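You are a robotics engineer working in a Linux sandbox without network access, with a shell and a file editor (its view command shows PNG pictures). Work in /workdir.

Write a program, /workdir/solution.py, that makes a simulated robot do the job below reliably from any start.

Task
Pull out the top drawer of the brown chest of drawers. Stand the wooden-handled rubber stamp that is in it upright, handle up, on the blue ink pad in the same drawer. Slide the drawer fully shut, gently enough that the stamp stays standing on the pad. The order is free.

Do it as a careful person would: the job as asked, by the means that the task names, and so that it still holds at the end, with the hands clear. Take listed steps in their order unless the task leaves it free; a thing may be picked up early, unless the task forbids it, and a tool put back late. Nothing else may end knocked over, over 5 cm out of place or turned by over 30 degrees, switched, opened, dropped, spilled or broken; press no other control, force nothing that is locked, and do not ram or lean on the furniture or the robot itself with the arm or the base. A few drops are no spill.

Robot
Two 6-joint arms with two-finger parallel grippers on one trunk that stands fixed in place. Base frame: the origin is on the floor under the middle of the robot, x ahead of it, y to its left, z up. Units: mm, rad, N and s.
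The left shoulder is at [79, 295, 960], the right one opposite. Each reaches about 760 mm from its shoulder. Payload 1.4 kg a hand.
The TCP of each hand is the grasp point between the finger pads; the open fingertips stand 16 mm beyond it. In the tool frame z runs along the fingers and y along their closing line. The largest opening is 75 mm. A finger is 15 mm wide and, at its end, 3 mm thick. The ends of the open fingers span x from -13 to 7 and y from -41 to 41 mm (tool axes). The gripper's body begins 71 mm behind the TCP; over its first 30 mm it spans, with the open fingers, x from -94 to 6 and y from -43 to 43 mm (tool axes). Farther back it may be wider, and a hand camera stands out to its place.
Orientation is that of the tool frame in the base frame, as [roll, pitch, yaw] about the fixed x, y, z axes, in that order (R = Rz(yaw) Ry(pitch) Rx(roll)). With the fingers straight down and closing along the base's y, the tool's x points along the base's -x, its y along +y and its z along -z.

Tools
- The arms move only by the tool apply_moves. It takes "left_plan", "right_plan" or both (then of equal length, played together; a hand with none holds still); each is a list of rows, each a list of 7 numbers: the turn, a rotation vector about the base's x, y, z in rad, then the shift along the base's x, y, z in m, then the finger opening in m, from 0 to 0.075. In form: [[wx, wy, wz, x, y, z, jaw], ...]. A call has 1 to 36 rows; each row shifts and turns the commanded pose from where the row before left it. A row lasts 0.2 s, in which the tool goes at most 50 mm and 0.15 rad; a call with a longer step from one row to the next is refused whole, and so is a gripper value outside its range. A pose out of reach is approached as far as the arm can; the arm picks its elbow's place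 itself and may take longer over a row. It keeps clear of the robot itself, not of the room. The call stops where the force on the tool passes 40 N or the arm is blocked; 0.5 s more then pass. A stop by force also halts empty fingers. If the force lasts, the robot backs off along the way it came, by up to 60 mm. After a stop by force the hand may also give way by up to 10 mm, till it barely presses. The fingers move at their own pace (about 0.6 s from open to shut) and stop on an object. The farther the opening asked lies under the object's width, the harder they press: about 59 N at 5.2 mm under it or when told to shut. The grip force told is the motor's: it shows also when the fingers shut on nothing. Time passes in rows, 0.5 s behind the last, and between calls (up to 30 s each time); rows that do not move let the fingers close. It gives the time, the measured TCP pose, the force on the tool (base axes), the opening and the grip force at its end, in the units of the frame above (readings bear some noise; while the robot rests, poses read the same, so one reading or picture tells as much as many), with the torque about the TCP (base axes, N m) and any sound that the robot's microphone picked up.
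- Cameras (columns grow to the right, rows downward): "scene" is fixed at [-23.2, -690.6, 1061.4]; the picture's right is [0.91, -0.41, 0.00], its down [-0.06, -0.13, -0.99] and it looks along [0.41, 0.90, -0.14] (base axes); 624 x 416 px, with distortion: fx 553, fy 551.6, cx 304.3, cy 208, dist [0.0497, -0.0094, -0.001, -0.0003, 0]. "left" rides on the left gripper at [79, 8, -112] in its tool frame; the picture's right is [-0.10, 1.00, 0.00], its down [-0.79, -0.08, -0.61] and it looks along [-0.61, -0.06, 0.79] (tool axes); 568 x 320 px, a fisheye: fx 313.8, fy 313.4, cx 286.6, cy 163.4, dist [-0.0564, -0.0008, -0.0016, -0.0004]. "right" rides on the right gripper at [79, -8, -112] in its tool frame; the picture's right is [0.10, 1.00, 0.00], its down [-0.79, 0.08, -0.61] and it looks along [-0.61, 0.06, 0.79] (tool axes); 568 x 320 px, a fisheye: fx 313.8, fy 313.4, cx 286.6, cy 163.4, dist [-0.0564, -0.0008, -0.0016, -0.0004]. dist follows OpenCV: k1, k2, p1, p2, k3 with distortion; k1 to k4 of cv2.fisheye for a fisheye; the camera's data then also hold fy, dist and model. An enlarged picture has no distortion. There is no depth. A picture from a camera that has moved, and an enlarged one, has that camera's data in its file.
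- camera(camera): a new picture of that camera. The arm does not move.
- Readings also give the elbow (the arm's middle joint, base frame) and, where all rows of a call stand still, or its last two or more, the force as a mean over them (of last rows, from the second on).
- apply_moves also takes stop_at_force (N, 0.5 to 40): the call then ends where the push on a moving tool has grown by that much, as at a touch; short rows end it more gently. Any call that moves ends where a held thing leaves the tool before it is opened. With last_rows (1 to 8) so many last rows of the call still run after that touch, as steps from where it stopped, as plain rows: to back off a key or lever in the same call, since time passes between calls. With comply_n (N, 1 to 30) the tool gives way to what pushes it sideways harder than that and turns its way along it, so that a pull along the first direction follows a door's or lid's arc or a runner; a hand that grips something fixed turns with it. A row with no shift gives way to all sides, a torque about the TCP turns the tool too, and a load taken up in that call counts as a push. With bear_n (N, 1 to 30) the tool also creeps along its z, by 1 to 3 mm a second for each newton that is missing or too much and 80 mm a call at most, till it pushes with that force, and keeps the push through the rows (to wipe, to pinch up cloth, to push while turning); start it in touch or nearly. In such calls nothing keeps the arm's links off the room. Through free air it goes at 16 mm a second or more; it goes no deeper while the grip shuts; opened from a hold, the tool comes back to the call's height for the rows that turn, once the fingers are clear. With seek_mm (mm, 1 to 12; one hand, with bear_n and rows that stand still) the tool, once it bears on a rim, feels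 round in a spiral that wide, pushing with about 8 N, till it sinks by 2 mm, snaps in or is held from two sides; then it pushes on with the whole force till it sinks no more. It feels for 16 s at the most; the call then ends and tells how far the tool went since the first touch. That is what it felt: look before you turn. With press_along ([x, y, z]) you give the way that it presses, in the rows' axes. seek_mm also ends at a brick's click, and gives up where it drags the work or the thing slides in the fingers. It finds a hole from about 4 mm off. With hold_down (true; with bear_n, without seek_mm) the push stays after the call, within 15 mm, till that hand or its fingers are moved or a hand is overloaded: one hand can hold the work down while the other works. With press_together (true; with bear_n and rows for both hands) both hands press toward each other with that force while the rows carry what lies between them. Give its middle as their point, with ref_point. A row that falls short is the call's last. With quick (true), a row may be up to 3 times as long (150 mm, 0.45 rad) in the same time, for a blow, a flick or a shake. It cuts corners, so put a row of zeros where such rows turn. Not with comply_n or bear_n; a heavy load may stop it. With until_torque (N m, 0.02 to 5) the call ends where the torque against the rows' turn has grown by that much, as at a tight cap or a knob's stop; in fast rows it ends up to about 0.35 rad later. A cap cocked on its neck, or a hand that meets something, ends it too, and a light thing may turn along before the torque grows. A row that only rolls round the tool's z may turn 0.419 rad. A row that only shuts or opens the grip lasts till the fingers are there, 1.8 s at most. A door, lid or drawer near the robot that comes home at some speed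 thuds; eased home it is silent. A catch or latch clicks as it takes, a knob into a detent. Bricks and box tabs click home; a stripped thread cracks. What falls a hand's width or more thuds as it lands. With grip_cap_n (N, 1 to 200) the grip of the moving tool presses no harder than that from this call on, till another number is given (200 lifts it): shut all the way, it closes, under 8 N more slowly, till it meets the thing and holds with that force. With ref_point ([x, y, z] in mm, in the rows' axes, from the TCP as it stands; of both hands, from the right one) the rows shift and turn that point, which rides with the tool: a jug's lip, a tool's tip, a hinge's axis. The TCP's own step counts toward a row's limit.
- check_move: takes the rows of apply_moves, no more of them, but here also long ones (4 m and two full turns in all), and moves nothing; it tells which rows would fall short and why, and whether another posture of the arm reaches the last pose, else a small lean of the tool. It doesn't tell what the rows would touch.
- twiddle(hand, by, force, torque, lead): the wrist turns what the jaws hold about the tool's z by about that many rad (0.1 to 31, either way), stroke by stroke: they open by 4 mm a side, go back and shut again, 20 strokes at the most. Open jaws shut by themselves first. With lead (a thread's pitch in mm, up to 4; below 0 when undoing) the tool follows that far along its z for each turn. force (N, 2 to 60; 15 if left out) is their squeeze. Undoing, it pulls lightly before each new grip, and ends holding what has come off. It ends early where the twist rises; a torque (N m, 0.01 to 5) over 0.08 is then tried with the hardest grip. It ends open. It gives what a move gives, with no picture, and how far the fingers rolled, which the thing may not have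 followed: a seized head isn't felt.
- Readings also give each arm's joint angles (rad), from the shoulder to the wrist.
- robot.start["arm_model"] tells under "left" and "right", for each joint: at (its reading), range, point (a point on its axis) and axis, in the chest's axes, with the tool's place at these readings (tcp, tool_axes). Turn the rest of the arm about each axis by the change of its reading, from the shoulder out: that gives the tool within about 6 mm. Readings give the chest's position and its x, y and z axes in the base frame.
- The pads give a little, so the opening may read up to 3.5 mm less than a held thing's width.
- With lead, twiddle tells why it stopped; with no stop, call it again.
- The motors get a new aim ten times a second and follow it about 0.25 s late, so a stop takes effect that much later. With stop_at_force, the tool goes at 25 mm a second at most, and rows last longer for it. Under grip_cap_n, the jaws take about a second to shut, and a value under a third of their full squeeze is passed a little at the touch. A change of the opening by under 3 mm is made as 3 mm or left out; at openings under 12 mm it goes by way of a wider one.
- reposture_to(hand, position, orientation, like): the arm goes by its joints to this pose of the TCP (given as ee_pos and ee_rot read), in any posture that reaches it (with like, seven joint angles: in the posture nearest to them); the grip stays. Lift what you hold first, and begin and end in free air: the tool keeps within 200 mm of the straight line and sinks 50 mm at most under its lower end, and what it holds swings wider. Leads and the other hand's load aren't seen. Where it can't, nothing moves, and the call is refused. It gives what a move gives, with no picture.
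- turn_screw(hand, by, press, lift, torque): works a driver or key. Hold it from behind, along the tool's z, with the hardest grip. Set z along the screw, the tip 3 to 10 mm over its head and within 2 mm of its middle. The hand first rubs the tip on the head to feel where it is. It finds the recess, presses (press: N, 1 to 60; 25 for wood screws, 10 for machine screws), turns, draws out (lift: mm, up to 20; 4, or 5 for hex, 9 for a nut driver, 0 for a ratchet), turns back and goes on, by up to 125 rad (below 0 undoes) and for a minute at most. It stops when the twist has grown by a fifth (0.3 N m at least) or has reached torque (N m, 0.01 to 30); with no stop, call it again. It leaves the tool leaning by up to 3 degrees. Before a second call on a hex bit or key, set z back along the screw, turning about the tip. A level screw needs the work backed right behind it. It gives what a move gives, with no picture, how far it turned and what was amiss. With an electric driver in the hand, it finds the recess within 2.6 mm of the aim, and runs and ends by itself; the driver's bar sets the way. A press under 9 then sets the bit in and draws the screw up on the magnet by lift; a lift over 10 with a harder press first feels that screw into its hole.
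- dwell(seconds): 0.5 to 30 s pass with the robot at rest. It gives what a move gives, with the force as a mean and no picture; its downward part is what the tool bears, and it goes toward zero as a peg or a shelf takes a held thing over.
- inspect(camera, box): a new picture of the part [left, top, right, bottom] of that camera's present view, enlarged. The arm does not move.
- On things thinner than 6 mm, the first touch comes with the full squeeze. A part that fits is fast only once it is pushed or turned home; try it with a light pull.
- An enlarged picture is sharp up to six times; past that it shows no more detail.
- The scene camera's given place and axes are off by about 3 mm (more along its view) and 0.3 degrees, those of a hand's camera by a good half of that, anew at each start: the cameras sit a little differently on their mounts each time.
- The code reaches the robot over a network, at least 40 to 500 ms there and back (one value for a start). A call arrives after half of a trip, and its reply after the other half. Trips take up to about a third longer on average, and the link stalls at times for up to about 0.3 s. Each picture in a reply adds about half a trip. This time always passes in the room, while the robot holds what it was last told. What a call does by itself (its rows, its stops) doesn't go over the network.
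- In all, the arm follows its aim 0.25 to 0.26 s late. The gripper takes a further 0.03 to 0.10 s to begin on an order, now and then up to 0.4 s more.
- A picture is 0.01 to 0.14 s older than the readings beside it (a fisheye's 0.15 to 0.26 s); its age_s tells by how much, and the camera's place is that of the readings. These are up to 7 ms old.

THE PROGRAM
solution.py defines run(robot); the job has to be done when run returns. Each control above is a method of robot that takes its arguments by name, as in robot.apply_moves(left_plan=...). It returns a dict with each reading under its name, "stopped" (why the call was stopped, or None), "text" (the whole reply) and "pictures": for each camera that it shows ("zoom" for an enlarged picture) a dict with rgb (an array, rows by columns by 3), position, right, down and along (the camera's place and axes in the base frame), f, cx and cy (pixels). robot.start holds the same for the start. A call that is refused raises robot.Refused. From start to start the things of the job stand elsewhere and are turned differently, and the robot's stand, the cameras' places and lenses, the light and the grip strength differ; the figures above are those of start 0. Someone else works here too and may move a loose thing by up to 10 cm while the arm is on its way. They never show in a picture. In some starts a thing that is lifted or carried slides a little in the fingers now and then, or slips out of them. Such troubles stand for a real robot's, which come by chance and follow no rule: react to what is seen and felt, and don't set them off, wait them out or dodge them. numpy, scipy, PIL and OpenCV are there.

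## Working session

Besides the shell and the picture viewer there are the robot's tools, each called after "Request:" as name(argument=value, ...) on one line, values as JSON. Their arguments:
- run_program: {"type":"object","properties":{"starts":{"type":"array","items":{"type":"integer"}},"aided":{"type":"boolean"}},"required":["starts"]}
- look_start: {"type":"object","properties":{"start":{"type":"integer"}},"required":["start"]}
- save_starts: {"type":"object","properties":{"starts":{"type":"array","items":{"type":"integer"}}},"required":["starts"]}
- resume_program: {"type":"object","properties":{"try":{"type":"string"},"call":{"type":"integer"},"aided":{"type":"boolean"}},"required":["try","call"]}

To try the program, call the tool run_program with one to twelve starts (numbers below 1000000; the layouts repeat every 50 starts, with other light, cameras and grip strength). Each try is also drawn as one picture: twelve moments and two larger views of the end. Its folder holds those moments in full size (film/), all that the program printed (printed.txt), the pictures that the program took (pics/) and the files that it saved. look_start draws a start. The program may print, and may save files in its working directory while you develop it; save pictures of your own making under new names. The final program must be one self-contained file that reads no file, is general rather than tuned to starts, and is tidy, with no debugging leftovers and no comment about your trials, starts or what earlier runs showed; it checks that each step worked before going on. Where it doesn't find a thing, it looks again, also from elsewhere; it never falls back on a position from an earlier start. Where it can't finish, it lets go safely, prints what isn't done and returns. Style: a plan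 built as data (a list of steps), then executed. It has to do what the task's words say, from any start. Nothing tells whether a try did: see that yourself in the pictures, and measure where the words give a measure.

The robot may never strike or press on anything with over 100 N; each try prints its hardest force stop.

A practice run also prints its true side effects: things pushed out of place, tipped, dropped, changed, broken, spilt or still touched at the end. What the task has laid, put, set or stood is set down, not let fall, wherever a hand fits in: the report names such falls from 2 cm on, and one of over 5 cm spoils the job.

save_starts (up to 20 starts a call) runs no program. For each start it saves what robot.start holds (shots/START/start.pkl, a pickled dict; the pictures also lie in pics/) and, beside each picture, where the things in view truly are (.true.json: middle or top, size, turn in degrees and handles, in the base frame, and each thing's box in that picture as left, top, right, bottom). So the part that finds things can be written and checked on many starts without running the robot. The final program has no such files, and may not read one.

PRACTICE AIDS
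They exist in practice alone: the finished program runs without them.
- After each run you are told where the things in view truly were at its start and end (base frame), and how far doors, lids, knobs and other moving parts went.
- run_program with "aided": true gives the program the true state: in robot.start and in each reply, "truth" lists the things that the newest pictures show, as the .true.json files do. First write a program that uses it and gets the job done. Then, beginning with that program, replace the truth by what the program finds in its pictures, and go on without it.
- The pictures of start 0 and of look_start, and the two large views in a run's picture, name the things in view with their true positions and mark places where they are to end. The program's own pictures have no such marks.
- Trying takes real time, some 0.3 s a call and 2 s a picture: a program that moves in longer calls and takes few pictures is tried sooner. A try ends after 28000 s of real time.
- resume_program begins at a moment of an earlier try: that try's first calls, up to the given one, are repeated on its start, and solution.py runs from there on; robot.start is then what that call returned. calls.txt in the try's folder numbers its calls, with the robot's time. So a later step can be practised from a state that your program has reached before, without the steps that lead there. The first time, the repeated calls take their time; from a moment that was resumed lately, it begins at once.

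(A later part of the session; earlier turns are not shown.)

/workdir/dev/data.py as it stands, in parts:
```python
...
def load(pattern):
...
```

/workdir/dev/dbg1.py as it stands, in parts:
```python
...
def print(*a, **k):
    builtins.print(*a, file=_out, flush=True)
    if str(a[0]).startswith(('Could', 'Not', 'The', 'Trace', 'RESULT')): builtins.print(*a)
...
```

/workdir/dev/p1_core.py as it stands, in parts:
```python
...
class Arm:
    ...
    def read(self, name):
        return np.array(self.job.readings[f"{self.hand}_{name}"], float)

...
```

View /workdir/runs/028_start5/film.png

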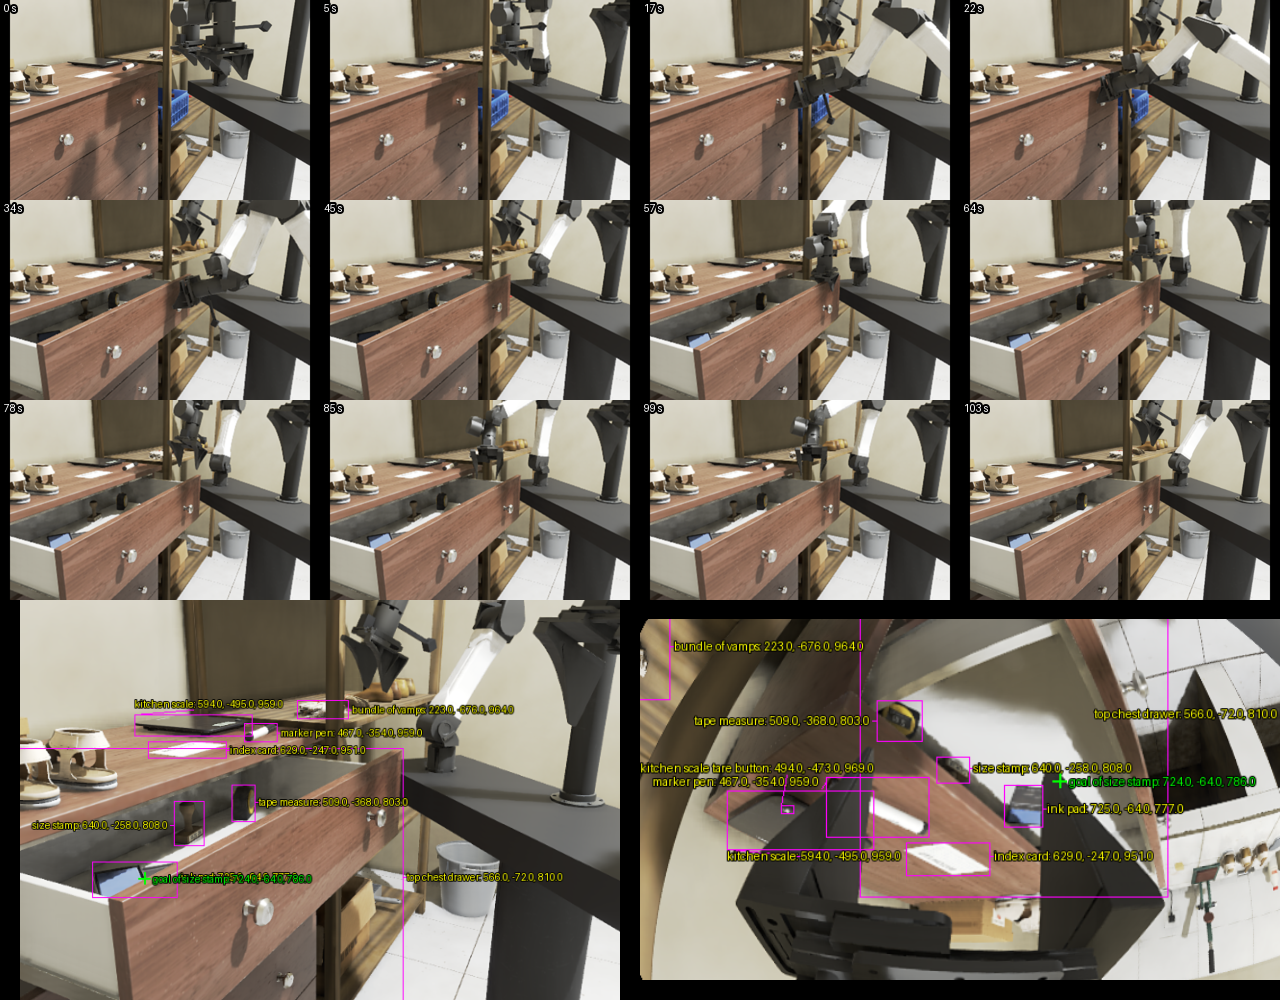

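View /workdir/runs/028_start18/film.png

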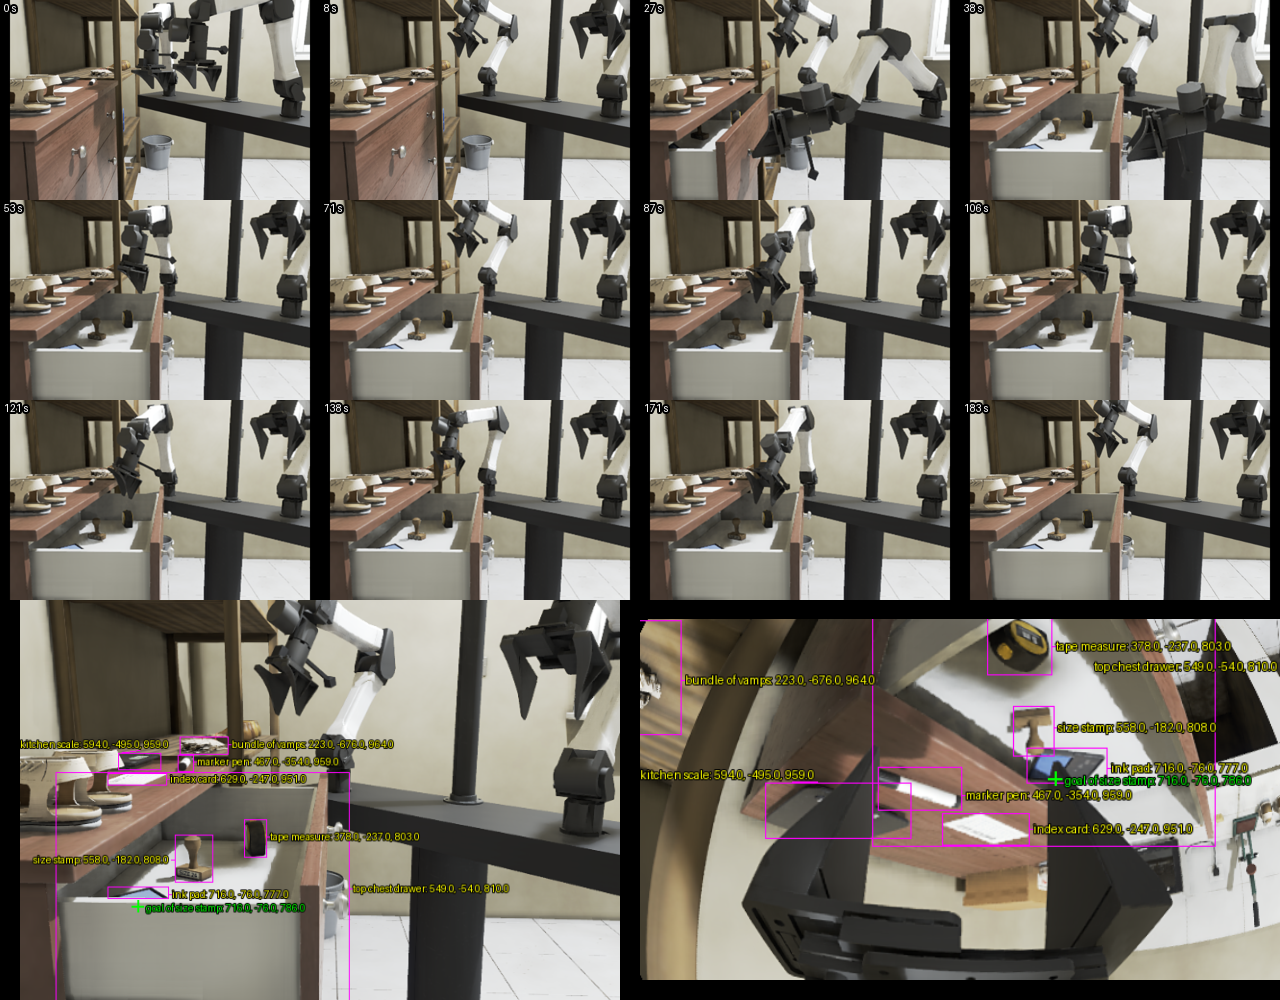

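```bash
cd /workdir; cat runs/028_start5/out.txt | cut -c1-220; echo; grep -v '^  ' runs/028_start18/out.txt | cut -c1-220
```

```text
STEP find the chest of drawers
  1 t=5 l trace/park/locate_chest n=13 at [ 222.8  301.5 1069.1] off [-2.8  1.5  0.5] F [ 1.6 -2.5  2. ] w 75.0  
  2 t=8 r trace/park/locate_chest n=10 at [ 225.1 -298.4 1069.5] off [-0.5  1.6  0.9] F [0.7 1.9 2.4] w 75.0  
  3 camera locate_chest/action/run/run/<module> [('top ches', 0.0, '')]
  4 camera locate_chest/action/run/run/<module> [('top ches', 0.0, '')]
  5 camera locate_chest/action/run/run/<module> [('top ches', 0.0, '')]
STATE [ 586.6 -108.7  -46.8    0. ] False
STEP pull out the top drawer
hold knob left [   2. -201.  829.] [ 0.7 -0.7 -0.3] 162.0
  6 t=17 l trace/travel/come_near n=25 at [ 392.5 -194.3  851.3] off [0.4 1.  1.6] F [-2.1  3.4  1.2] w 75.0  
  7 camera picture/knob_offset/take_drawer/move_drawer/open_drawer [('top ches', 0.0, '')]
  8 t=21 l trace/glide/take_drawer n=12 at [ 435.2 -252.6  858. ] off [-1.3 -0.1  1.9] F [-5.5  7.2  1.9] w 75.0  
  9 t=22 l grip/take_drawer/move_drawer n=2 at [ 438.2 -250.4  857.9] off [1.7 2.1 1.8] F [-3.8  6.1  2.3] w 34.0  
  10 t=26 l slide/move_drawer/open_drawer n=13 at [ 404.8 -220.7  857.5] off [-31.7  31.8   1.4] F [ 12.1 -17.   -1.4] w 34.0  
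  11 t=28 l slide/move_drawer/open_drawer n=9 at [ 371.9 -187.9  855.9] off [-64.6  64.6  -0.2] F [ 12.9 -15.8  -1.2] w 34.0  
  12 t=30 l slide/move_drawer/open_drawer n=9 at [ 338.1 -154.5  855.1] off [-98.4  98.   -1. ] F [ 11.  -15.    1.5] w 34.0  
  13 t=32 l slide/move_drawer/open_drawer n=6 at [ 321.8 -137.9  854.1] off [-114.7  114.6   -2. ] F [  9.4 -14.4  -0.4] w 34.0  
  14 t=34 l relax/move_drawer/open_drawer n=6 at [ 324.7 -138.2  856.5] off [-111.8  114.3    0.4] F [ 2.1 -2.9  1.2] w 34.0  
  15 t=36 l grip/release/move_drawer n=2 at [ 324.5 -138.3  856.5] off [-0.2 -0.1  0. ] F [ 0.8 -1.   0.7] w 75.0  
  16 t=38 l trace/glide/release n=7 at [ 292.6 -101.6  867.3] off [ 0.4  0.8 -2.2] F [ 2.7 -2.8 -1.7] w 75.0  
hold rim right [  41.5 -280.   892. ] [ 0.  0. -1.] 216.0
  17 t=45 l trace/park/travel n=26 at [ 226.8  296.6 1068.2] off [ 1.2 -3.4 -0.4] F [-0.1 -0.1 -0.9] w 75.0  
  18 t=47 r trace/travel/come_near n=10 at [ 303.3 -217.   989.1] off [-0.5 -0.3  0.1] F [-3.3 -2.2 -2.2] w 75.0  
  19 t=51 r trace/glide/take_drawer n=14 at [ 304.1 -215.9  892.2] off [0.3 0.8 0.2] F [-0.3  2.   1.8] w 75.0  
  20 t=52 r grip/take_drawer/move_drawer n=2 at [ 296.5 -211.1  890.3] off [-7.3  5.6 -1.7] F [-3.7  2.7 -0.1] w 31.8  
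  21 t=56 r slide/move_drawer/open_drawer n=12 at [ 269.8 -179.5  890.6] off [-34.   37.2  -1.4] F [ 10.9 -12.3   2.9] w 30.0  
  22 t=57 r slide/move_drawer/open_drawer n=3 at [ 261.9 -170.9  890.7] off [-41.9  45.8  -1.3] F [ 13.3 -10.    2.8] w 30.0  
  23 t=58 r slide/move_drawer/open_drawer n=3 at [ 259.7 -168.7  890.4] off [-44.1  48.   -1.6] F [ 13.2 -10.1   1. ] w 30.0  
  24 t=60 r relax/move_drawer/open_drawer n=5 at [ 262.  -172.6  890.4] off [-41.8  44.1  -1.6] F [ 0.8  0.1 -1.9] w 30.0  
  25 t=61 r grip/release/move_drawer n=2 at [ 261.8 -172.2  890.4] off [-0.2  0.4 -0. ] F [ 1.3 -0.9 -0.3] w 74.8  
  26 t=64 r trace/glide/release n=9 at [ 259.8 -171.9  961.4] off [-0.9 -0.5 -1. ] F [ 0.  -0.5 -2.1] w 74.8  
STATE [ 586.6 -108.7  -46.8  205.2] False
STEP find the stamp and the ink pad
  27 t=66 r trace/travel/face n=6 at [ 308.3 -129.6 1019.1] off [-0.4 -0.7 -1.7] F [-3.6 -2.1 -2.9] w 74.8  
  28 camera picture/look/survey/action/run [('top ches', 203.6, ''), ('size sta', [640.0, -258.0, 808.0], 0), ('ink pad', [725.0, -64.0, 777.0], 0)]
  29 t=72 r trace/travel/face n=17 at [ 317.2 -249.2  941.3] off [-2.6  4.7 -2.9] F [ 3.2 -0.7  2.5] w 74.8  
  30 camera picture/look/survey/action/run [('top ches', 203.6, ''), ('size sta', [640.0, -258.0, 808.0], 0), ('ink pad', [725.0, -64.0, 777.0], 0)]
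Could not find the stamp and the ink pad: no hand can look there.
  31 t=76 r trace/park/withdraw n=12 at [ 225.2 -300.4 1068.6] off [-0.4 -0.4 -0. ] F [ 0.8 -1.2 -0.7] w 74.8  
STEP find the stamp and the ink pad
  32 t=78 r trace/travel/face n=7 at [ 267.2 -182.8  988.5] off [ 0.6 -2.6 -0.9] F [ 0.3 -1.1  1.7] w 74.8  
  33 camera picture/look/survey/action/run [('top ches', 203.6, ''), ('size sta', [640.0, -258.0, 808.0], 0), ('ink pad', [725.0, -64.0, 777.0], 0)]
  34 t=84 r trace/travel/face n=11 at [ 344.  -231.   942.2] off [-1.3 -1.  -2. ] F [ 0.2 -0.4  1.2] w 74.8  
  35 camera picture/look/survey/action/run [('top ches', 203.6, ''), ('size sta', [640.0, -258.0, 808.0], 0), ('ink pad', [725.0, -64.0, 777.0], 0)]
Could not find the stamp and the ink pad: no hand can look there.
  36 t=88 r trace/park/withdraw n=11 at [ 224.3 -302.9 1068.6] off [-1.3 -2.9 -0. ] F [ 1.  -1.1 -2.5] w 74.8  
STEP find the stamp and the ink pad
  37 t=91 r trace/travel/face n=6 at [ 214.6 -229.9  988.6] off [-1.  -1.8 -0.8] F [-0.1 -0.7  2.1] w 74.8  
  38 camera picture/look/survey/action/run [('top ches', 203.6, ''), ('size sta', [640.0, -258.0, 808.0], 0), ('ink pad', [725.0, -64.0, 777.0], 0)]
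  39 t=99 r trace/travel/face n=18 at [ 319.1 -252.1  943.5] off [-0.7  1.8 -0.7] F [-1.1  1.3  2. ] w 74.8  
  40 camera picture/look/survey/action/run [('top ches', 203.6, ''), ('size sta', [640.0, -258.0, 808.0], 0), ('ink pad', [725.0, -64.0, 777.0], 0)]
Could not find the stamp and the ink pad: no hand can look there.
  41 t=103 r trace/park/withdraw n=12 at [ 225.2 -301.2 1068.2] off [-0.4 -1.2 -0.4] F [ 0.6 -1.8 -4. ] w 74.8  
Not done: find the stamp and the ink pad; pick up the stamp; stand the stamp on the pad; see that the stamp stands on the felt; slide the drawer shut; take the hands clear

STEP find the chest of drawers
STATE [593.3 -91.8 -44.7   0. ] False
STEP pull out the top drawer
hold knob left [  2. 201. 829.] [ 0.7 -0.7 -0.3] 232.0
STATE [593.3 -91.8 -44.7 226.7] False
STEP find the stamp and the ink pad
close ink pad {'stamp': np.float64(0.97), 'ink pad': np.float64(0.89)}
close stamp {'stamp': np.float64(0.98), 'ink pad': np.float64(0.9)}
STATE [593.3 -91.8 -44.7 226.7] (array([ 37.3, -87.4, 835. ]), 112) (array([ 97.8,  79.9, 782.5]), -1) [ -61.6 -242.   805. ]
STEP pick up the stamp
Could not pick up the stamp: no hand can take the stamp to the pad.
STEP find the stamp and the ink pad
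close ink pad {'stamp': np.float64(0.96), 'ink pad': np.float64(0.89)}
close stamp {'stamp': np.float64(0.97), 'ink pad': np.float64(0.9)}
STATE [593.3 -91.8 -44.7 226.7] (array([ 36.9, -89.3, 835. ]), 112) (array([ 98.5,  75.7, 782.5]), 0) [ -60.5 -243.3  805. ]
STEP pick up the stamp
Could not pick up the stamp: no hand can take the stamp to the pad.
STEP find the stamp and the ink pad
close ink pad {'stamp': np.float64(0.97), 'ink pad': np.float64(0.9)}
close stamp {'stamp': np.float64(0.96), 'ink pad': np.float64(0.86)}
STATE [593.3 -91.8 -44.7 226.7] (array([ 33.3, -89.8, 835. ]), 111) (array([ 85.9,  67. , 782.5]), 6) [ -55.1 -246.5  805. ]
STEP pick up the stamp
Could not pick up the stamp: no hand can take the stamp to the pad.
STEP find the stamp and the ink pad
close ink pad {'stamp': np.float64(0.83), 'ink pad': np.float64(0.87)}
close stamp {'stamp': np.float64(0.98), 'ink pad': np.float64(0.89)}
STATE [593.3 -91.8 -44.7 226.7] (array([ 35.5, -89.6, 835. ]), 112) (array([ 82.1,  62.6, 782.5]), 4) [ -55.5 -256.4  805. ]
STEP pick up the stamp
Could not pick up the stamp: no hand can take the stamp to the pad.
STEP find the stamp and the ink pad
close ink pad {'stamp': np.float64(0.97), 'ink pad': np.float64(0.9)}
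close stamp {'stamp': np.float64(0.97), 'ink pad': np.float64(0.89)}
STATE [593.3 -91.8 -44.7 226.7] (array([ 32.9, -90.1, 835. ]), 111) (array([ 95.1,  75.2, 782.5]), -1) [ -54.9 -246.3  805. ]
STEP pick up the stamp
Could not pick up the stamp: no hand can take the stamp to the pad.
Not done: find the stamp and the ink pad; pick up the stamp; stand the stamp on the pad; see that the stamp stands on the felt; slide the drawer shut; take the hands clear
```

```bash
cd /workdir; ls -d runs/*start5 runs/*start18 runs/*start55 runs/*start68 2>/dev/null; for r in 007_start5 009_start5 013_start5 008_start18; do echo == $r; ls runs/$r; (cat runs/$r/out.txt 2>/dev/null || cat runs/$r/printed.txt) | cut -c1-200 | head -50; done
```

```text
runs/007_start5
runs/008_start18
runs/009_start5
runs/013_start5
runs/020_start18
runs/020_start5
runs/028_start18
runs/028_start5
== 007_start5
calls.txt
film
film.png
log.pkl
out.txt
pics
printed.txt
solution.py
survey left t 1.6 cmd [ 300.  250. 1000.] err [ 0.  -1.   2.2] rot [0.45 0.4  0.3 ] F [4.1, -2.4, 3.9] w 75.0 0.1 stop None []
survey right t 3.6 cmd [ 300. -250. 1000.] err [ 0.5 -0.5 -1.7] rot [-0.1   0.49  0.  ] F [3.3, 2.3, 2.9] w 75.0 0.1 stop None []
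((180, np.float64(0.7838002817296277)), 'left', array([ 448., -238.,  831.]))
park right t 5.1 cmd [ 225.43 -300.14 1068.73] err [ 1.77  0.34 -4.93] rot [0.18 0.26 0.7 ] F [0.0, 0.0, -2.6] w 75.0 0.2 stop None []
pre left t 8.4 cmd [ 370.22 -160.22  851.  ] err [-2.92  2.42  0.5 ] rot [ 0.38  0.18 -0.12] F [-3.2, 5.7, 2.6] w 75.0 0.0 stop None []
pre2 left t 9.9 cmd [ 416.18 -206.18  831.  ] err [-1.18 -3.32  4.4 ] rot [-0.67 -0.3   0.07] F [-6.0, 7.8, 2.1] w 75.0 0.0 stop None []
at left t 11.6 cmd [ 448. -238.  829.] err [-2.3 -1.8  6.8] rot [-0.7  -0.27  0.14] F [-4.9, 6.6, 1.2] w 75.0 0.0 stop None []
grip left t 12.9 cmd [ 448. -238.  829.] err [-10.4  -8.5   7.2] rot [-1.14  0.32 -1.76] F [-5.4, 3.8, 1.0] w 33.5 50.6 stop None []
pull left t 17.4 cmd [ 320.72 -110.72  829.  ] err [ -1.62 -19.98   6.3 ] rot [-2.95 -0.64 -2.32] F [7.0, -17.5, -5.3] w 33.8 50.3 stop None []
relax left t 18.7 cmd [ 319.1 -130.7  835.3] err [-1.7 -2.2 -0.6] rot [-1.01  0.28 -2.01] F [2.7, 2.1, -0.3] w 33.8 51.3 stop None []
open left t 19.9 cmd [ 319.1 -130.7  835.3] err [ 0.9  2.3 -2.4] rot [ 0.02 -0.18 -0.41] F [1.2, 0.6, -1.0] w 69.8 0.1 stop None []
back left t 21.3 cmd [ 315.56 -127.16  895.3 ] err [ 2.04  5.76 -6.9 ] rot [ 0.67  0.14 -0.41] F [1.9, 0.2, -2.9] w 69.8 0.0 stop None []
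up left t 22.7 cmd [ 308.49 -120.09 1005.3 ] err [ 0.11 -0.31  3.6 ] rot [-0.48 -0.38 -0.25] F [-3.8, 6.8, -3.4] w 74.8 0.1 stop None []
hook -1.0 0 220
== 009_start5
calls.txt
film
film.png
log.pkl
out.txt
pics
printed.txt
solution.py
park right t 2.2 cmd [ 225.43 -300.14 1068.73] err [-2.13  1.24  3.27] rot [0.18 0.26 0.53] F [0.9, -2.3, 2.7] w 75.0 0.0 stop None []
pre left t 5.3 cmd [ 384.36 -174.36  851.  ] err [ 2.44 -1.14  7.5 ] rot [-0.55  0.14  0.3 ] F [-2.1, 2.9, 2.7] w 75.0 0.0 stop None []
at left t 7.4 cmd [ 448. -238.  829.] err [-2.7 -1.5  7.2] rot [-0.71 -0.1   0.11] F [-7.7, 9.2, 2.6] w 75.0 0.1 stop None []
grip left t 9.2 cmd [ 448. -238.  829.] err [-10.6  -8.8   7.8] rot [-1.22  0.24 -1.47] F [-3.8, 2.9, 1.3] w 33.8 50.7 stop None []
pull left t 14.0 cmd [ 363.15 -153.15  829.  ] err [  0.75 -21.35   7.6 ] rot [-3.8  -1.04 -2.19] F [7.5, -16.5, -2.8] w 33.8 51.1 stop None []
now 102.4
relax left t 15.6 cmd [ 363.9 -174.5  836.6] err [-1.7 -2.5 -0.8] rot [-0.6   0.27 -1.57] F [-1.5, 5.8, 1.3] w 33.8 51.0 stop None []
open left t 16.9 cmd [ 363.9 -174.5  836.6] err [ 0.3  0.3 -1.4] rot [-0.1  0.1 -0.7] F [-1.6, 3.0, -0.4] w 69.8 0.0 stop None []
back left t 18.1 cmd [ 314.4 -125.   856.6] err [ 3.6 -0.4 -4.8] rot [ 0.8   0.41 -0.16] F [3.4, -3.7, -2.4] w 69.8 0.0 stop None []
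pre left t 21.2 cmd [596.95 183.05 851.  ] err [ 1.15 -1.35  3.4 ] rot [ 0.24 -0.24  0.29] F [-6.0, -0.9, 1.6] w 74.8 0.1 stop None []
at left t 23.3 cmd [660.59 119.41 829.  ] err [ 1.41 -0.91  5.8 ] rot [ 0.03 -0.93 -0.19] F [-10.6, 3.2, 1.8] w 74.8 0.1 stop None []
grip left t 25.1 cmd [660.59 119.41 829.  ] err [-1.49 -5.51  4.6 ] rot [-0.52 -0.04 -1.23] F [-0.3, 0.5, 3.1] w 33.8 50.9 stop None []
pull left t 30.1 cmd [570.37 209.63 829.  ] err [ 13.03 -15.63   5.  ] rot [-0.69 -3.04 -0.48] F [15.3, -6.0, -2.1] w 33.8 51.4 stop None []
now 209.0
pull left t 31.9 cmd [556.22 223.78 829.  ] err [ 14.18 -15.68   4.3 ] rot [-0.34 -2.83 -0.44] F [14.8, -8.9, -2.7] w 33.8 50.6 stop None []
now 227.7
pull left t 33.5 cmd [549.15 230.85 829.  ] err [ 15.25 -16.75   4.  ] rot [-0.3 -2.8 -0.5] F [15.7, -7.6, -2.3] w 33.8 51.3 stop None []
now 236.0
pull left t 34.8 cmd [542.08 237.92 829.  ] err [ 15.52 -16.22   3.9 ] rot [-0.14 -2.72 -0.4 ] F [17.5, -9.3, -3.6] w 33.8 51.2 stop None []
now 245.9
pull left t 36.1 cmd [535.01 244.99 829.  ] err [ 22.39 -22.29   4.1 ] rot [ 0.05 -3.47 -0.32] F [24.8, -12.3, -7.6] w 34.0 51.3 stop None []
now 245.9
pull left t 37.6 cmd [527.94 252.06 829.  ] err [ 29.66 -31.76   3.1 ] rot [ 0.11 -4.58 -0.45] F [-2.6, -1.8, 0.8] w 34.0 51.3 stop stopped in row 2 (left hand): the force on the tool passed its limit
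now 245.9
pull left t 39.9 cmd [520.87 259.13 829.  ] err [ 36.63 -38.63   3.2 ] rot [ 0.17 -5.14 -0.5 ] F [-1.7, -0.6, -0.6] w 34.0 51.1 stop stopped in row 8 (left hand): the force on the tool passed its limi
now 245.9
relax left t 41.0 cmd [557.5 220.5 832.2] err [ 0.1 -0.6 -0.5] rot [ 0.49 -1.1  -0.87] F [-1.1, -2.4, -0.2] w 33.8 51.5 stop None []
open left t 42.1 cmd [557.5 220.5 832.2] err [-2.2  1.7 -3.4] rot [ 0.4   0.33 -0.5 ] F [2.1, -0.9, -2.3] w 69.8 0.0 stop None []
back left t 43.4 cmd [508.  270.  852.2] err [ 2.3  4.8 -2.6] rot [0.26 0.47 0.45] F [5.7, -0.2, -4.2] w 69.8 0.1 stop None []
== 013_start5
calls.txt
film
film.png
log.pkl
out.txt
pics
printed.txt
solution.py
hold knob left [  2. 201. 829.] [ 0.7 -0.7 -0.3] 226.0
  1 t=3 r send/follow/park/travel n=9 at [ 223.6 -295.8 1070.5] off [-2.   4.2  1.9] [0.3 0.4 0.6] F [1.3 1.7 2.6] w 75.0  
  2 t=7 l send/follow/travel/take_drawer n=18 at [693.7  81.8 832.8] off [-1.5 -2.3  3.8] [ 0.2  0.3 -0.1] F [-9.8  2.2  3.7] w 75.0  
  3 t=8 l send/settle/take_drawer/move_drawer n=2 at [695.3  84.2 828.9] off [ 0.1  0.1 -0.1] [0.  0.1 0.1] F [-6.3  1.3  2. ] w 75.0  
  4 camera look/take_drawer/move_drawer/run [('top ches', 0.0)]
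  5 t=10 l send/glide/take_drawer/move_drawer n=7 at [735.5  48.6 832.1] off [1.5 3.4 3.1] [ 0.  -1.  -0.2] F [-11.9   3.8   1.8] w 75.0  
  6 t=12 l send/settle/take_drawer/move_drawer n=2 at [736.5  46.4 831.1] off [2.5 1.2 2.1] [-0.1 -0.6  0.1] F [-4.7  2.4  1.6] w 75.0  
  7 t=13 l send/grip/take_drawer/move_drawer n=2 at [733.7  40.6 830.1] off [-0.3 -4.6  1.1] [-0.5 -0.1 -1. ] F [-7.4  1.5  1.4] w 33.5  
  8 t=16 l send/follow/slide/slide_to n=13 at [701.4  71.1 825. ] off [-32.6  25.9  -4. ] [-0.5 -0.2 -0.1] F [15.2 -8.5  0.4] w 33.5  
slide 50 44.4 force 9.0 give 2.57 [15.2 -8.5  0.4] [-0.5 -0.2 -0.1] [-0.9 -0.9 -5.1]
  9 t=19 l send/follow/slide/slide_to n=9 at [668.6 105.  823.9] off [-65.4  59.8  -5.1] [-0.   0.1  0.1] F [14.8 -9.2  0. ] w 33.5  
slide 94 91.6 force 11.2 give 2.63 [14.8 -9.2  0. ] [-0.   0.1  0.1] [-0.4 -0.3 -6.2]
  10 t=21 l send/follow/slide/slide_to n=9 at [635.4 139.6 822.6] off [-98.6  94.4  -6.4] [0.3 0.2 0.2] F [ 12.1 -10.7  -0.7] w 33.5  
slide 142 139.5 force 12.3 give 2.62 [ 12.1 -10.7  -0.7] [0.3 0.2 0.2] [ 0.4  0.3 -7.5]
  11 t=24 l send/follow/slide/slide_to n=9 at [600.8 174.6 821.5] off [-133.2  129.4   -7.5] [0.5 0.3 0.3] F [13.2 -8.3 -0.5] w 33.5  
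slide 190 188.7 force 13.0 give 2.56 [13.2 -8.3 -0.5] [0.5 0.3 0.3] [ 0.5  0.5 -8.6]
  12 t=26 l send/follow/slide/slide_to n=6 at [575.3 201.5 821.1] off [-158.7  156.3   -7.9] [1.  0.6 0.4] F [13.  -9.1 -0.7] w 33.5  
slide 226 225.8 force 13.3 give 2.47 [13.  -9.1 -0.7] [1.  0.6 0.4] [ 1.2  1.2 -9. ]
  13 t=27 l send/follow/relax/move_drawer n=4 at [575.4 197.5 822. ] off [ 0.1 -4.   0.9] [-0.  -0.3 -0.5] F [-2.8  0.6  0.1] w 33.5  
  14 t=28 l send/grip/move_drawer/run n=2 at [575.7 197.8 822.3] off [ 0.4 -3.7  1.2] [-0.1 -0.4 -0.4] F [-1.1 -0.8  0.4] w 75.0  
  15 t=30 l send/glide/move_drawer/run n=3 at [537.3 237.4 815.3] off [ 0.9 -3.  -5.8] [0.1 1.3 0.1] F [ 3.7 -0.7 -3.3] w 75.0  
  16 camera look/move_drawer/run/<module> [('top ches', 216.7)]
view right [ -93.  -295.6 1021.8] [ 0.2 -0.1 -1. ] 0.9323308270676691
  17 t=35 l send/follow/park/travel n=19 at [ 226.3  298.  1067.2] off [ 0.7 -2.  -1.4] [-0.4  0.1 -0.3] F [ 0.1 -2.5 -0.1] w 75.0  
  18 t=37 r send/follow/travel/run n=6 at [ 314.5 -240.  1023.4] off [-1.3 -1.3  1.6] [ 0.2 -0.5  0.3] F [-3.  -2.3 -2.7] w 75.0  
  19 camera look/run/<module>/_run_code [('top ches', 216.7), ('size sta', [630.0, -248.0, 808.0]), ('ink pad', [715.0, -55.0, 777.0])]
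view right [-117.2 -238.9  960.2] [-0.1  0.  -1. ] 0.12255639097744364
  20 t=38 r send/follow/travel/run n=3 at [ 333.8 -183.7  960.8] off [-4.9 -2.1  0.6] [-0.5  0.1  0.3] F [-3.8 -2.4 -0.4] w 75.0  
  21 camera look/run/<module>/_run_code [('top ches', 216.7), ('size sta', [630.0, -248.0, 808.0]), ('ink pad', [715.0, -55.0, 777.0])]
view right [ -65.2 -206.8  990.4] [ 0.4 -0.1 -0.9] 0.041428571428571426
  22 t=41 r send/follow/travel/run n=6 at [ 399.  -196.2  986.5] off [ 0.8 -0.5 -3.9] [ 0.1  0.7 -0.5] F [6.6 2.1 2.9] w 75.0  
  23 camera look/run/<module>/_run_code [('top ches', 216.7), ('size sta', [630.0, -248.0, 808.0]), ('ink pad', [715.0, -55.0, 777.0])]
Traceback (most recent call last):
  File "solution.py", line 665, in run
    arm, tcp, rot, shown = job.best_viewpoint(pts, P[None], (dist,))
                           ~~~~~~~~~~~~~~~~~~^^^^^^^^^^^^^^^^^^^^^^^
  File "solution.py", line 619, in best_viewpoint
    return max(options, key=lambda option: option[0])[1:]
           ~~~^^^^^^^^^^^^^^^^^^^^^^^^^^^^^^^^^^^^^^^
ValueError: max() iterable argument is empty

== 008_start18
calls.txt
film
film.png
log.pkl
out.txt
pics
printed.txt
solution.py
survey left t 1.6 cmd [ 300.  250. 1000.] err [ 0.2 -0.5  1.1] rot [0.03 0.03 0.14] F [2.9, -2.6, 2.8] w 75.2 0.1 stop None []
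survey right t 3.8 cmd [ 300. -250. 1000.] err [ 1.5 -0.4  0.6] rot [-0.06 -0.09 -0.46] F [3.3, 2.4, 2.5] w 75.2 0.0 stop None []
((220, np.float64(0.6267596905927579)), 'left', array([ 448., -238.,  831.]))
park right t 5.6 cmd [ 225.55 -300.15 1068.79] err [ 0.35  1.05 -2.99] rot [0.08 0.15 0.42] F [-1.4, -1.0, -4.9] w 75.2 0.0 stop None []
pre left t 8.9 cmd [ 370.22 -160.22  851.  ] err [ 1.58  2.52 -0.2 ] rot [ 0.6   0.21 -0.33] F [-2.8, 6.7, 2.7] w 75.2 0.0 stop None []
pre2 left t 10.4 cmd [ 416.18 -206.18  831.  ] err [ 0.02 -1.02  6.4 ] rot [-0.55 -0.26  0.18] F [-6.0, 7.9, 0.9] w 75.2 0.1 stop None []
at left t 12.4 cmd [ 448. -238.  829.] err [-0.8 -2.3  6.3] rot [-0.51 -0.22  0.06] F [-6.7, 9.2, 2.9] w 75.2 0.1 stop None []
grip left t 14.2 cmd [ 448. -238.  829.] err [6.4 3.4 6.7] rot [-0.2  -0.61  1.1 ] F [-3.3, 6.8, 3.0] w 33.6 54.0 stop None []
pull left t 19.8 cmd [292.44 -82.44 829.  ] err [16.66 -5.86  5.4 ] rot [-1.78 -1.47  1.21] F [13.5, -12.1, -3.0] w 33.2 53.2 stop None []
relax left t 20.9 cmd [309.1 -88.3 834.4] err [ 1.4 -0.3 -0.6] rot [-0.78 -0.6   1.19] F [-1.8, 2.4, 0.2] w 33.2 52.8 stop None []
open left t 22.1 cmd [309.1 -88.3 834.4] err [-1.   1.  -4.1] rot [0.01 0.39 0.36] F [0.8, -0.7, -3.6] w 70.4 0.2 stop None []
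back left t 23.6 cmd [305.56 -84.76 894.4 ] err [-1.16  2.26 -4.5 ] rot [0.24 0.48 0.28] F [1.7, -2.5, -2.4] w 70.4 0.2 stop None []
up left t 25.1 cmd [ 298.49  -77.69 1004.4 ] err [-3.59  0.49  1.9 ] rot [-0.24 -0.62 -0.32] F [-2.4, 7.0, -3.1] w 75.2 0.1 stop None []
park left t 28.5 cmd [ 225.56  299.9  1068.84] err [4.04 0.1  1.86] rot [ 0.02 -0.65  0.22] F [1.4, 0.0, 3.2] w 75.2 0.1 stop None []
view right t 30.9 cmd [ 396.54 -184.38  990.  ] err [-4.04 -2.92 -0.1 ] rot [-0.1  -0.23  0.22] F [-5.2, -1.8, -3.3] w 75.2 0.0 stop None []
park right t 33.6 cmd [ 225.55 -300.15 1068.79] err [1.35 1.85 1.71] rot [ 0.08 -0.14 -0.22] F [1.0, 1.5, 2.8] w 75.2 0.0 stop None []
now 204.3 dmax 0
THING size stamp u,v 266 -83 z [769.0, 847.0] [62.0, 30.0, 78.0] yaw 154 tilt 0
THING ink pad u,v 303 103 z [769.0, 785.0] [110.0, 144.0, 16.0] yaw 43 tilt 0
THING tape measure u,v 177 -250 z [769.0, 836.0] [72.0, 32.0, 67.0] yaw -70 tilt 1
```

```bash
cd /workdir/dev; cat plan.py; cat t35.py; python - <<'E'
import json
for f in ('layouts.json','layouts2.json'):
    d=json.load(open(f)); print(f,len(d)); 
    for k in d: print(k, str(d[k])[:260])
E
```

```text
import pickle,time,sys,json,glob
src=''.join(open('/workdir/dev/'+f).read() for f in ('p1_core.py','p2_view.py','p2a_chest.py','p2b_things.py','p3_job.py'))
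exec(src)
np.set_printoptions(precision=1,suppress=True,linewidth=170)
LAY={int(k):v for k,v in json.load(open('/workdir/dev/layouts2.json')).items() if k!='done'}
class R: pass
START=pickle.load(open('/workdir/shots/0/start.pkl','rb'))
def make(i,out=None):
    L=LAY[i]; c,s,p,t=L['chest'],L['size stamp'],L['ink pad'],L['tape measure']
    r=R(); r.start=dict(START)
    for h in SHOULDERS:
        tcp,rot,_=linkage(h,PARKED)
    job=Job(r); ch=Chest(c[0],c[1],np.radians(c[2])); job.chest=ch=replace(ch,out=out or ch.free_travel())
    for h in SHOULDERS:
        tcp,rot,_=linkage(h,PARKED); r.start[h+'_ee_pos']=tcp; r.start[h+'_ee_rot']=Rotation.from_matrix(rot).as_euler('xyz')
    job.stamp=Pose(ch.to_base([s[0]-ch.out,s[1],835]),turn(2,np.radians(s[2]+c[2])))
    Rp=turn(2,np.radians(p[2]+c[2])); job.pad=Pose(ch.to_base([p[0]-ch.out,p[1],FLOOR_Z+PAD_HEIGHT])+Rp@[0,-36,0],Rp)
    job.tape=ch.to_base([t[0]-ch.out,t[1],805])
    return job
from plan import *
for i in sorted(LAY):
    job=make(i); ch=job.chest
    t=time.time(); print(i,int(ch.x),ch.from_base(job.stamp.place)[:2].round(),end=' ')
    try:
        m=job.best_move(); t1=time.time()
        tcp,rot=tool_for(job.stamp,m.grasp); m.arm.jaw=GRASP_JAW
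        way=m.arm.route(joints_for(m.arm.hand,tcp-BACK_OFF*rot[:,2],rot)); path=m.arm.spaced(way,32,0.11)
        print('     %.1f s, route %.1f s'%(t1-t,time.time()-t1),len(way),m.arm.clearance(path).astype(int)[-14:])
    except Trouble as e: print('   ',e,round(time.time()-t))
layouts.json 18
0 {'chest': [585.0, 0.0, 0], 'size stamp': [103, -146, -48, 0], 'ink pad': [212, 28, -155, 0], 'tape measure': [143, -281, -70, 1]}
4 {'chest': [590.0, -590.0, -45], 'size stamp': [175, 18, -73, 0], 'ink pad': [344, 187, -175, 0], 'tape measure': [267, -250, -70, 1]}
8 {'chest': [535.0, -50.0, 0], 'size stamp': [166, 14, -133, 0], 'ink pad': [229, 163, 68, 0], 'tape measure': [143, -108, -70, 1]}
3 {'chest': [585.0, -50.0, 0]}
13 {'chest': [534.0, -100.0, 0], 'size stamp': [206, -39, 158, 0], 'tape measure': [268, -250, -70, 1], 'ink pad': [253, 190, 75, 0]}
5 {'chest': [591.0, -96.0, -45]}
1 {'chest': [635.0, -50.0, 0], 'size stamp': [89, 137, -162, 0], 'ink pad': [257, 216, 136, 0], 'tape measure': [144, -90, -70, 1]}
10 {'chest': [585.0, -100.0, 0], 'size stamp': [261, -91, -105, 0], 'ink pad': [122, 30, -174, 0], 'tape measure': [184, -250, -70, 1]}
11 {'chest': [585.0, -50.0, 0], 'size stamp': [168, 57, 105, 0], 'ink pad': [204, 196, -19, 0], 'tape measure': [144, -99, -70, 1]}
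12 {'chest': [635.0, 0.0, 0]}
14 {'chest': [535.0, 0.0, 0], 'size stamp': [233, -170, -54, 0], 'ink pad': [204, 62, 154, 0], 'tape measure': [315, -250, -70, 1]}
15 {'chest': [635.0, -51.0, 0]}
16 {'chest': [535.0, 0.0, 0], 'size stamp': [113, 82, 42, 0], 'ink pad': [234, 200, -92, 0], 'tape measure': [143, -137, -70, 1]}
18 {'chest': [590.0, -95.0, -45], 'size stamp': [266, -83, 154, 0], 'ink pad': [303, 103, 43, 0], 'tape measure': [177, -250, -70, 1]}
2 {'chest': [635.0, 0.0, 0]}
6 {'chest': [585.0, -100.0, 0], 'size stamp': [148, -183, 84, 0], 'ink pad': [131, 168, 13, 0], 'tape measure': [143, -303, -70, 1]}
7 {'chest': [585.0, 0.0, 0], 'size stamp': [107, -55, 102, 0], 'ink pad': [200, 169, -70, 0], 'tape measure': [194, -250, -70, 1]}
9 {'chest': [635.0, 0.0, 0]}
layouts2.json 31
0 {'chest': [585.0, 0.0, 0], 'ink pad': [213, 28, -155, 0], 'tape measure': [143, -281, -70, 1], 'size stamp': [103, -146, -48, 0]}
4 {'chest': [590.0, -590.0, -45], 'size stamp': [175, 18, -73, 0], 'ink pad': [344, 187, -175, 0], 'tape measure': [267, -250, -70, 1]}
8 {'chest': [535.0, -50.0, 0], 'size stamp': [166, 14, -133, 0], 'ink pad': [229, 163, 68, 0], 'tape measure': [143, -108, -70, 1]}
3 {'chest': [585.0, -50.0, 0], 'tape measure': [144, -92, -70, 1], 'size stamp': [251, 99, 52, 0], 'ink pad': [257, 230, -11, 0]}
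13 {'chest': [535.0, -100.0, 0], 'size stamp': [206, -39, 158, 0], 'tape measure': [268, -250, -70, 1], 'ink pad': [253, 190, 75, 0]}
5 {'chest': [590.0, -96.0, -45], 'size stamp': [353, -80, -80, 0], 'ink pad': [276, 117, 143, 0], 'tape measure': [338, -250, -70, 1]}
1 {'chest': [635.0, -50.0, 0], 'size stamp': [89, 137, -162, 0], 'ink pad': [257, 216, 136, 0], 'tape measure': [144, -90, -70, 1]}
10 {'chest': [585.0, -100.0, 0], 'size stamp': [261, -91, -105, 0], 'ink pad': [122, 30, -174, 0], 'tape measure': [184, -250, -70, 1]}
11 {'chest': [585.0, -50.0, 0], 'size stamp': [168, 57, 105, 0], 'ink pad': [204, 196, -19, 0], 'tape measure': [144, -99, -70, 1]}
12 {'chest': [635.0, 0.0, 0], 'size stamp': [121, 80, 169, 0], 'ink pad': [151, 212, 1, 0], 'tape measure': [144, -149, -70, 1]}
14 {'chest': [535.0, 0.0, 0], 'size stamp': [233, -170, -54, 0], 'ink pad': [204, 62, 154, 0], 'tape measure': [315, -250, -70, 1]}
15 {'chest': [635.0, -50.0, 0], 'size stamp': [144, 23, 143, 0], 'ink pad': [197, 227, -64, 0], 'tape measure': [144, -138, -70, 1]}
16 {'chest': [535.0, 0.0, 0], 'size stamp': [113, 82, 42, 0], 'ink pad': [234, 200, -92, 0], 'tape measure': [143, -137, -70, 1]}
18 {'chest': [590.0, -96.0, -45], 'size stamp': [266, -83, 154, 0], 'ink pad': [303, 103, 43, 0], 'tape measure': [177, -250, -70, 1]}
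2 {'chest': [635.0, 0.0, 0], 'size stamp': [136, 10, -175, 0], 'ink pad': [188, 178, -28, 0], 'tape measure': [144, -219, -70, 1]}
6 {'chest': [585.0, -100.0, 0], 'size stamp': [148, -183, 84, 0], 'ink pad': [131, 168, 13, 0], 'tape measure': [143, -303, -70, 1]}
7 {'chest': [585.0, 0.0, 0], 'size stamp': [107, -55, 102, 0], 'ink pad': [200, 169, -70, 0], 'tape measure': [194, -250, -70, 1]}
9 {'chest': [635.0, 0.0, 0], 'size stamp': [161, 68, 115, 0], 'ink pad': [171, 249, 163, 0], 'tape measure': [144, -129, -70, 1]}
17 {'chest': [635.0, 100.0, 0], 'size stamp': [338, -35, 106, 0], 'ink pad': [272, 155, -154, 0], 'tape measure': [264, -250, -70, 1]}
19 {'chest': [585.0, -100.0, 0], 'size stamp': [193, -66, -175, 0], 'ink pad': [252, 179, 129, 0], 'tape measure': [191, -250, -70, 1]}
20 {'chest': [585.0, 0.0, 0], 'size stamp': [155, -115, 154, 0], 'ink pad': [270, 38, -110, 0], 'tape measure': [144, -302, -70, 1]}
21 {'chest': [585.0, -50.0, 0], 'size stamp': [162, -54, 132, 0], 'ink pad': [194, 196, -1, 0], 'tape measure': [144, -194, -70, 1]}
22 {'chest': [535.0, -100.0, 0], 'size stamp': [104, 69, 0, 0], 'ink pad': [251, 123, 179, 0], 'tape measure': [143, -141, -70, 1]}
23 {'chest': [635.0, -100.0, 0], 'size stamp': [218, -86, -151, 0], 'ink pad': [259, 228, -22, 0], 'tape measure': [143, -159, -70, 1]}
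24 {'chest': [535.0, -100.0, 0], 'size stamp': [105, -23, 68, 0], 'ink pad': [274, 65, -12, 0], 'tape measure': [144, -283, -70, 1]}
25 {'chest': [535.0, 0.0, 0], 'size stamp': [246, -102, -107, 0], 'ink pad': [255, 59, 71, 0], 'tape measure': [144, -214, -70, 1]}
26 {'chest': [635.0, -50.0, 0], 'size stamp': [90, 19, 95, 0], 'ink pad': [199, 210, -21, 0], 'tape measure': [143, -65, -70, 1]}
27 {'chest': [585.0, 0.0, 0], 'size stamp': [253, -131, 88, 0], 'ink pad': [252, 149, -152, 0], 'tape measure': [221, -250, -70, 1]}
28 {'chest': [585.0, -100.0, 0], 'size stamp': [126, 169, 32, 0], 'ink pad': [140, 276, -90, 0], 'tape measure': [143, -54, -70, 1]}
29 {'chest': [585.0, -50.0, 0], 'size stamp': [217, -59, 151, 0], 'ink pad': [191, 174, -38, 0], 'tape measure': [235, -250, -70, 1]}
done ['/workdir/runs/004_start0/log.pkl', '/workdir/runs/005_start0/log.pkl', '/workdir/runs/005_start4/log.pkl', '/workdir/runs/005_start8/log.pkl', '/workdir/runs/006_start3/log.pkl', '/workdir/runs/007_start13/log.pkl', '/workdir/runs/007_start5/log.pkl', '/work
```

```bash
cd /workdir/dev && mkdir -p keep && cp p1_core.py p2_view.py p2a_chest.py p2b_things.py p3_job.py keep/ && python - <<'E'
import re
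for f in ('p2b_things.py','p3_job.py'):
    s=open(f).read()
    s=re.sub(r"^ *print\('(again|hold|close|move|held|peek|check|RESULT)'.*\n","",s,flags=re.M)
    open(f,'w').write(s)
for f in ('p2_view.py','p2a_chest.py','p2b_things.py','p3_job.py'):
    s=open(f).read().strip('\n'); open(f,'w').write('\n\n'+s+'\n')
s=open('p1_core.py').read().strip('\n'); open('p1_core.py','w').write(s+'\n')
E
cat > final.sh <<'E'
cd /workdir/dev; cat p1_core.py p2_view.py p2a_chest.py p2b_things.py p3_job.py > ../solution.py; python -c "import ast;ast.parse(open('/workdir/solution.py').read())"
E
sh final.sh; grep -n 'print(' ../solution.py; awk 'length>105{print FILENAME": "FNR": "length": "$0}' p1_core.py p2_view.py p2a_chest.py p2b_things.py p3_job.py; python -m pyflakes ../solution.py 2>&1 | head; wc ../solution.py
```

```text
1543:            print(f"Could not {step.what}: {trouble}.")
1548:                print("Not done:", "; ".join(step.what for step in PLAN[index - step.back:]))
1551:    print("The stamp stands on the ink pad and the drawer is shut.")
p2a_chest.py: 94: 109:     return max((fit_chest(views, chest) for chest in guesses[:8]), key=lambda fit: fit[1], default=(None, 0))
p2b_things.py: 83: 113:               [(np.eye(3), FLOOR_Z + HEAD_Z), (turn(0, np.pi / 2), FLOOR_Z + 15), (turn(1, -1.9), FLOOR_Z + 15)])
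p2b_things.py: 183: 111:             misfit = np.hypot((view.place[2] + reaches * ray[2] - height) / 8, np.log(reaches / by_size) / 0.2)
p2b_things.py: 227: 114:             options = dict(initial_simplex=x + size * np.eye(7, 6, -1), maxfev=tries // 3, xatol=0.03, fatol=0.02)
p2b_things.py: 235: 114:         return Fit(pose, hits / (hits + misses + strays + 1), shown, np.square(prior(pose)).sum() / 2, result.fun)
p2b_things.py: 252: 111:                 rough = min((self.fit(thing, start, prior, 150) for start in starts), key=lambda fit: fit.cost)
p2b_things.py: 259: 106:         return max((fit for fit in fits if fit.quality > 0.25), key=lambda fit: fit.quality, default=None)
p2b_things.py: 276: 108:         return min((self.fit(thing, start, errors) for start in (guess, self.shifted(thing, guess, reach))),
p3_job.py: 56: 116:     return norm(pose.place - other.place) > distance or abs(half_turns(norm(rotvec(pose.rot @ other.rot.T)))) > 0.25
p3_job.py: 92: 109:             boxes += [(u - a, u + a, v - b, v + b, FLOOR_Z, FLOOR_Z + 68) for a, b in permutations((42, 26))]
p3_job.py: 146: 106:                     yield Hold("rim", arm, chest.to_base([(FACE_U + INNER_U) / 2, v, 892]), rot, tilt / 2)
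p3_job.py: 424: 109:         return [(Pose(spots[i], turn(2, pad.yaw + askew)), 20 * abs(half_turns(askew)) - merit[i], onward[i])
p3_job.py: 434: 112:         for spot, side in product(sorted(self.free_spots(), key=lambda spot: norm(spot - middle))[:5], (-1, 1)):
p3_job.py: 435: 107:             rot = turn(2, chest.yaw + side * np.pi / 2 - np.arctan2(handle[1], handle[0])) @ self.stamp.rot
p3_job.py: 474: 109:         tiers = product(NEEDED_ROOMS[bool(self.held):], (self.pad_goals, self.floor_goals, self.lying_goals))
p3_job.py: 475: 106:         for need, goals in sorted(tiers, key=lambda tier: detour * (tier[1] != self.pad_goals) - tier[0]):
p3_job.py: 476: 112:             for merit, room, arm, grasp, goal in [option for option in options(goals) if option[1] > need][:50]:
p3_job.py: 503: 106:             self.held = replace(self.held, grasp=Pose((fit.pose.place - tcp) @ rot, rot.T @ fit.pose.rot))
p3_job.py: 538: 107:         self.held = replace(move, grasp=Pose(move.grasp.place, rot.T @ seen.rot), start=self.resting(seen))
p3_job.py: 564: 106:         shown = self.in_sight(arm, *linkage(arm.hand, move.path)[:2], self.pad.carry(PAD.points)).mean(-1)
python3.13: No module named pyflakes
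 1551  8907 73931 ../solution.py
```

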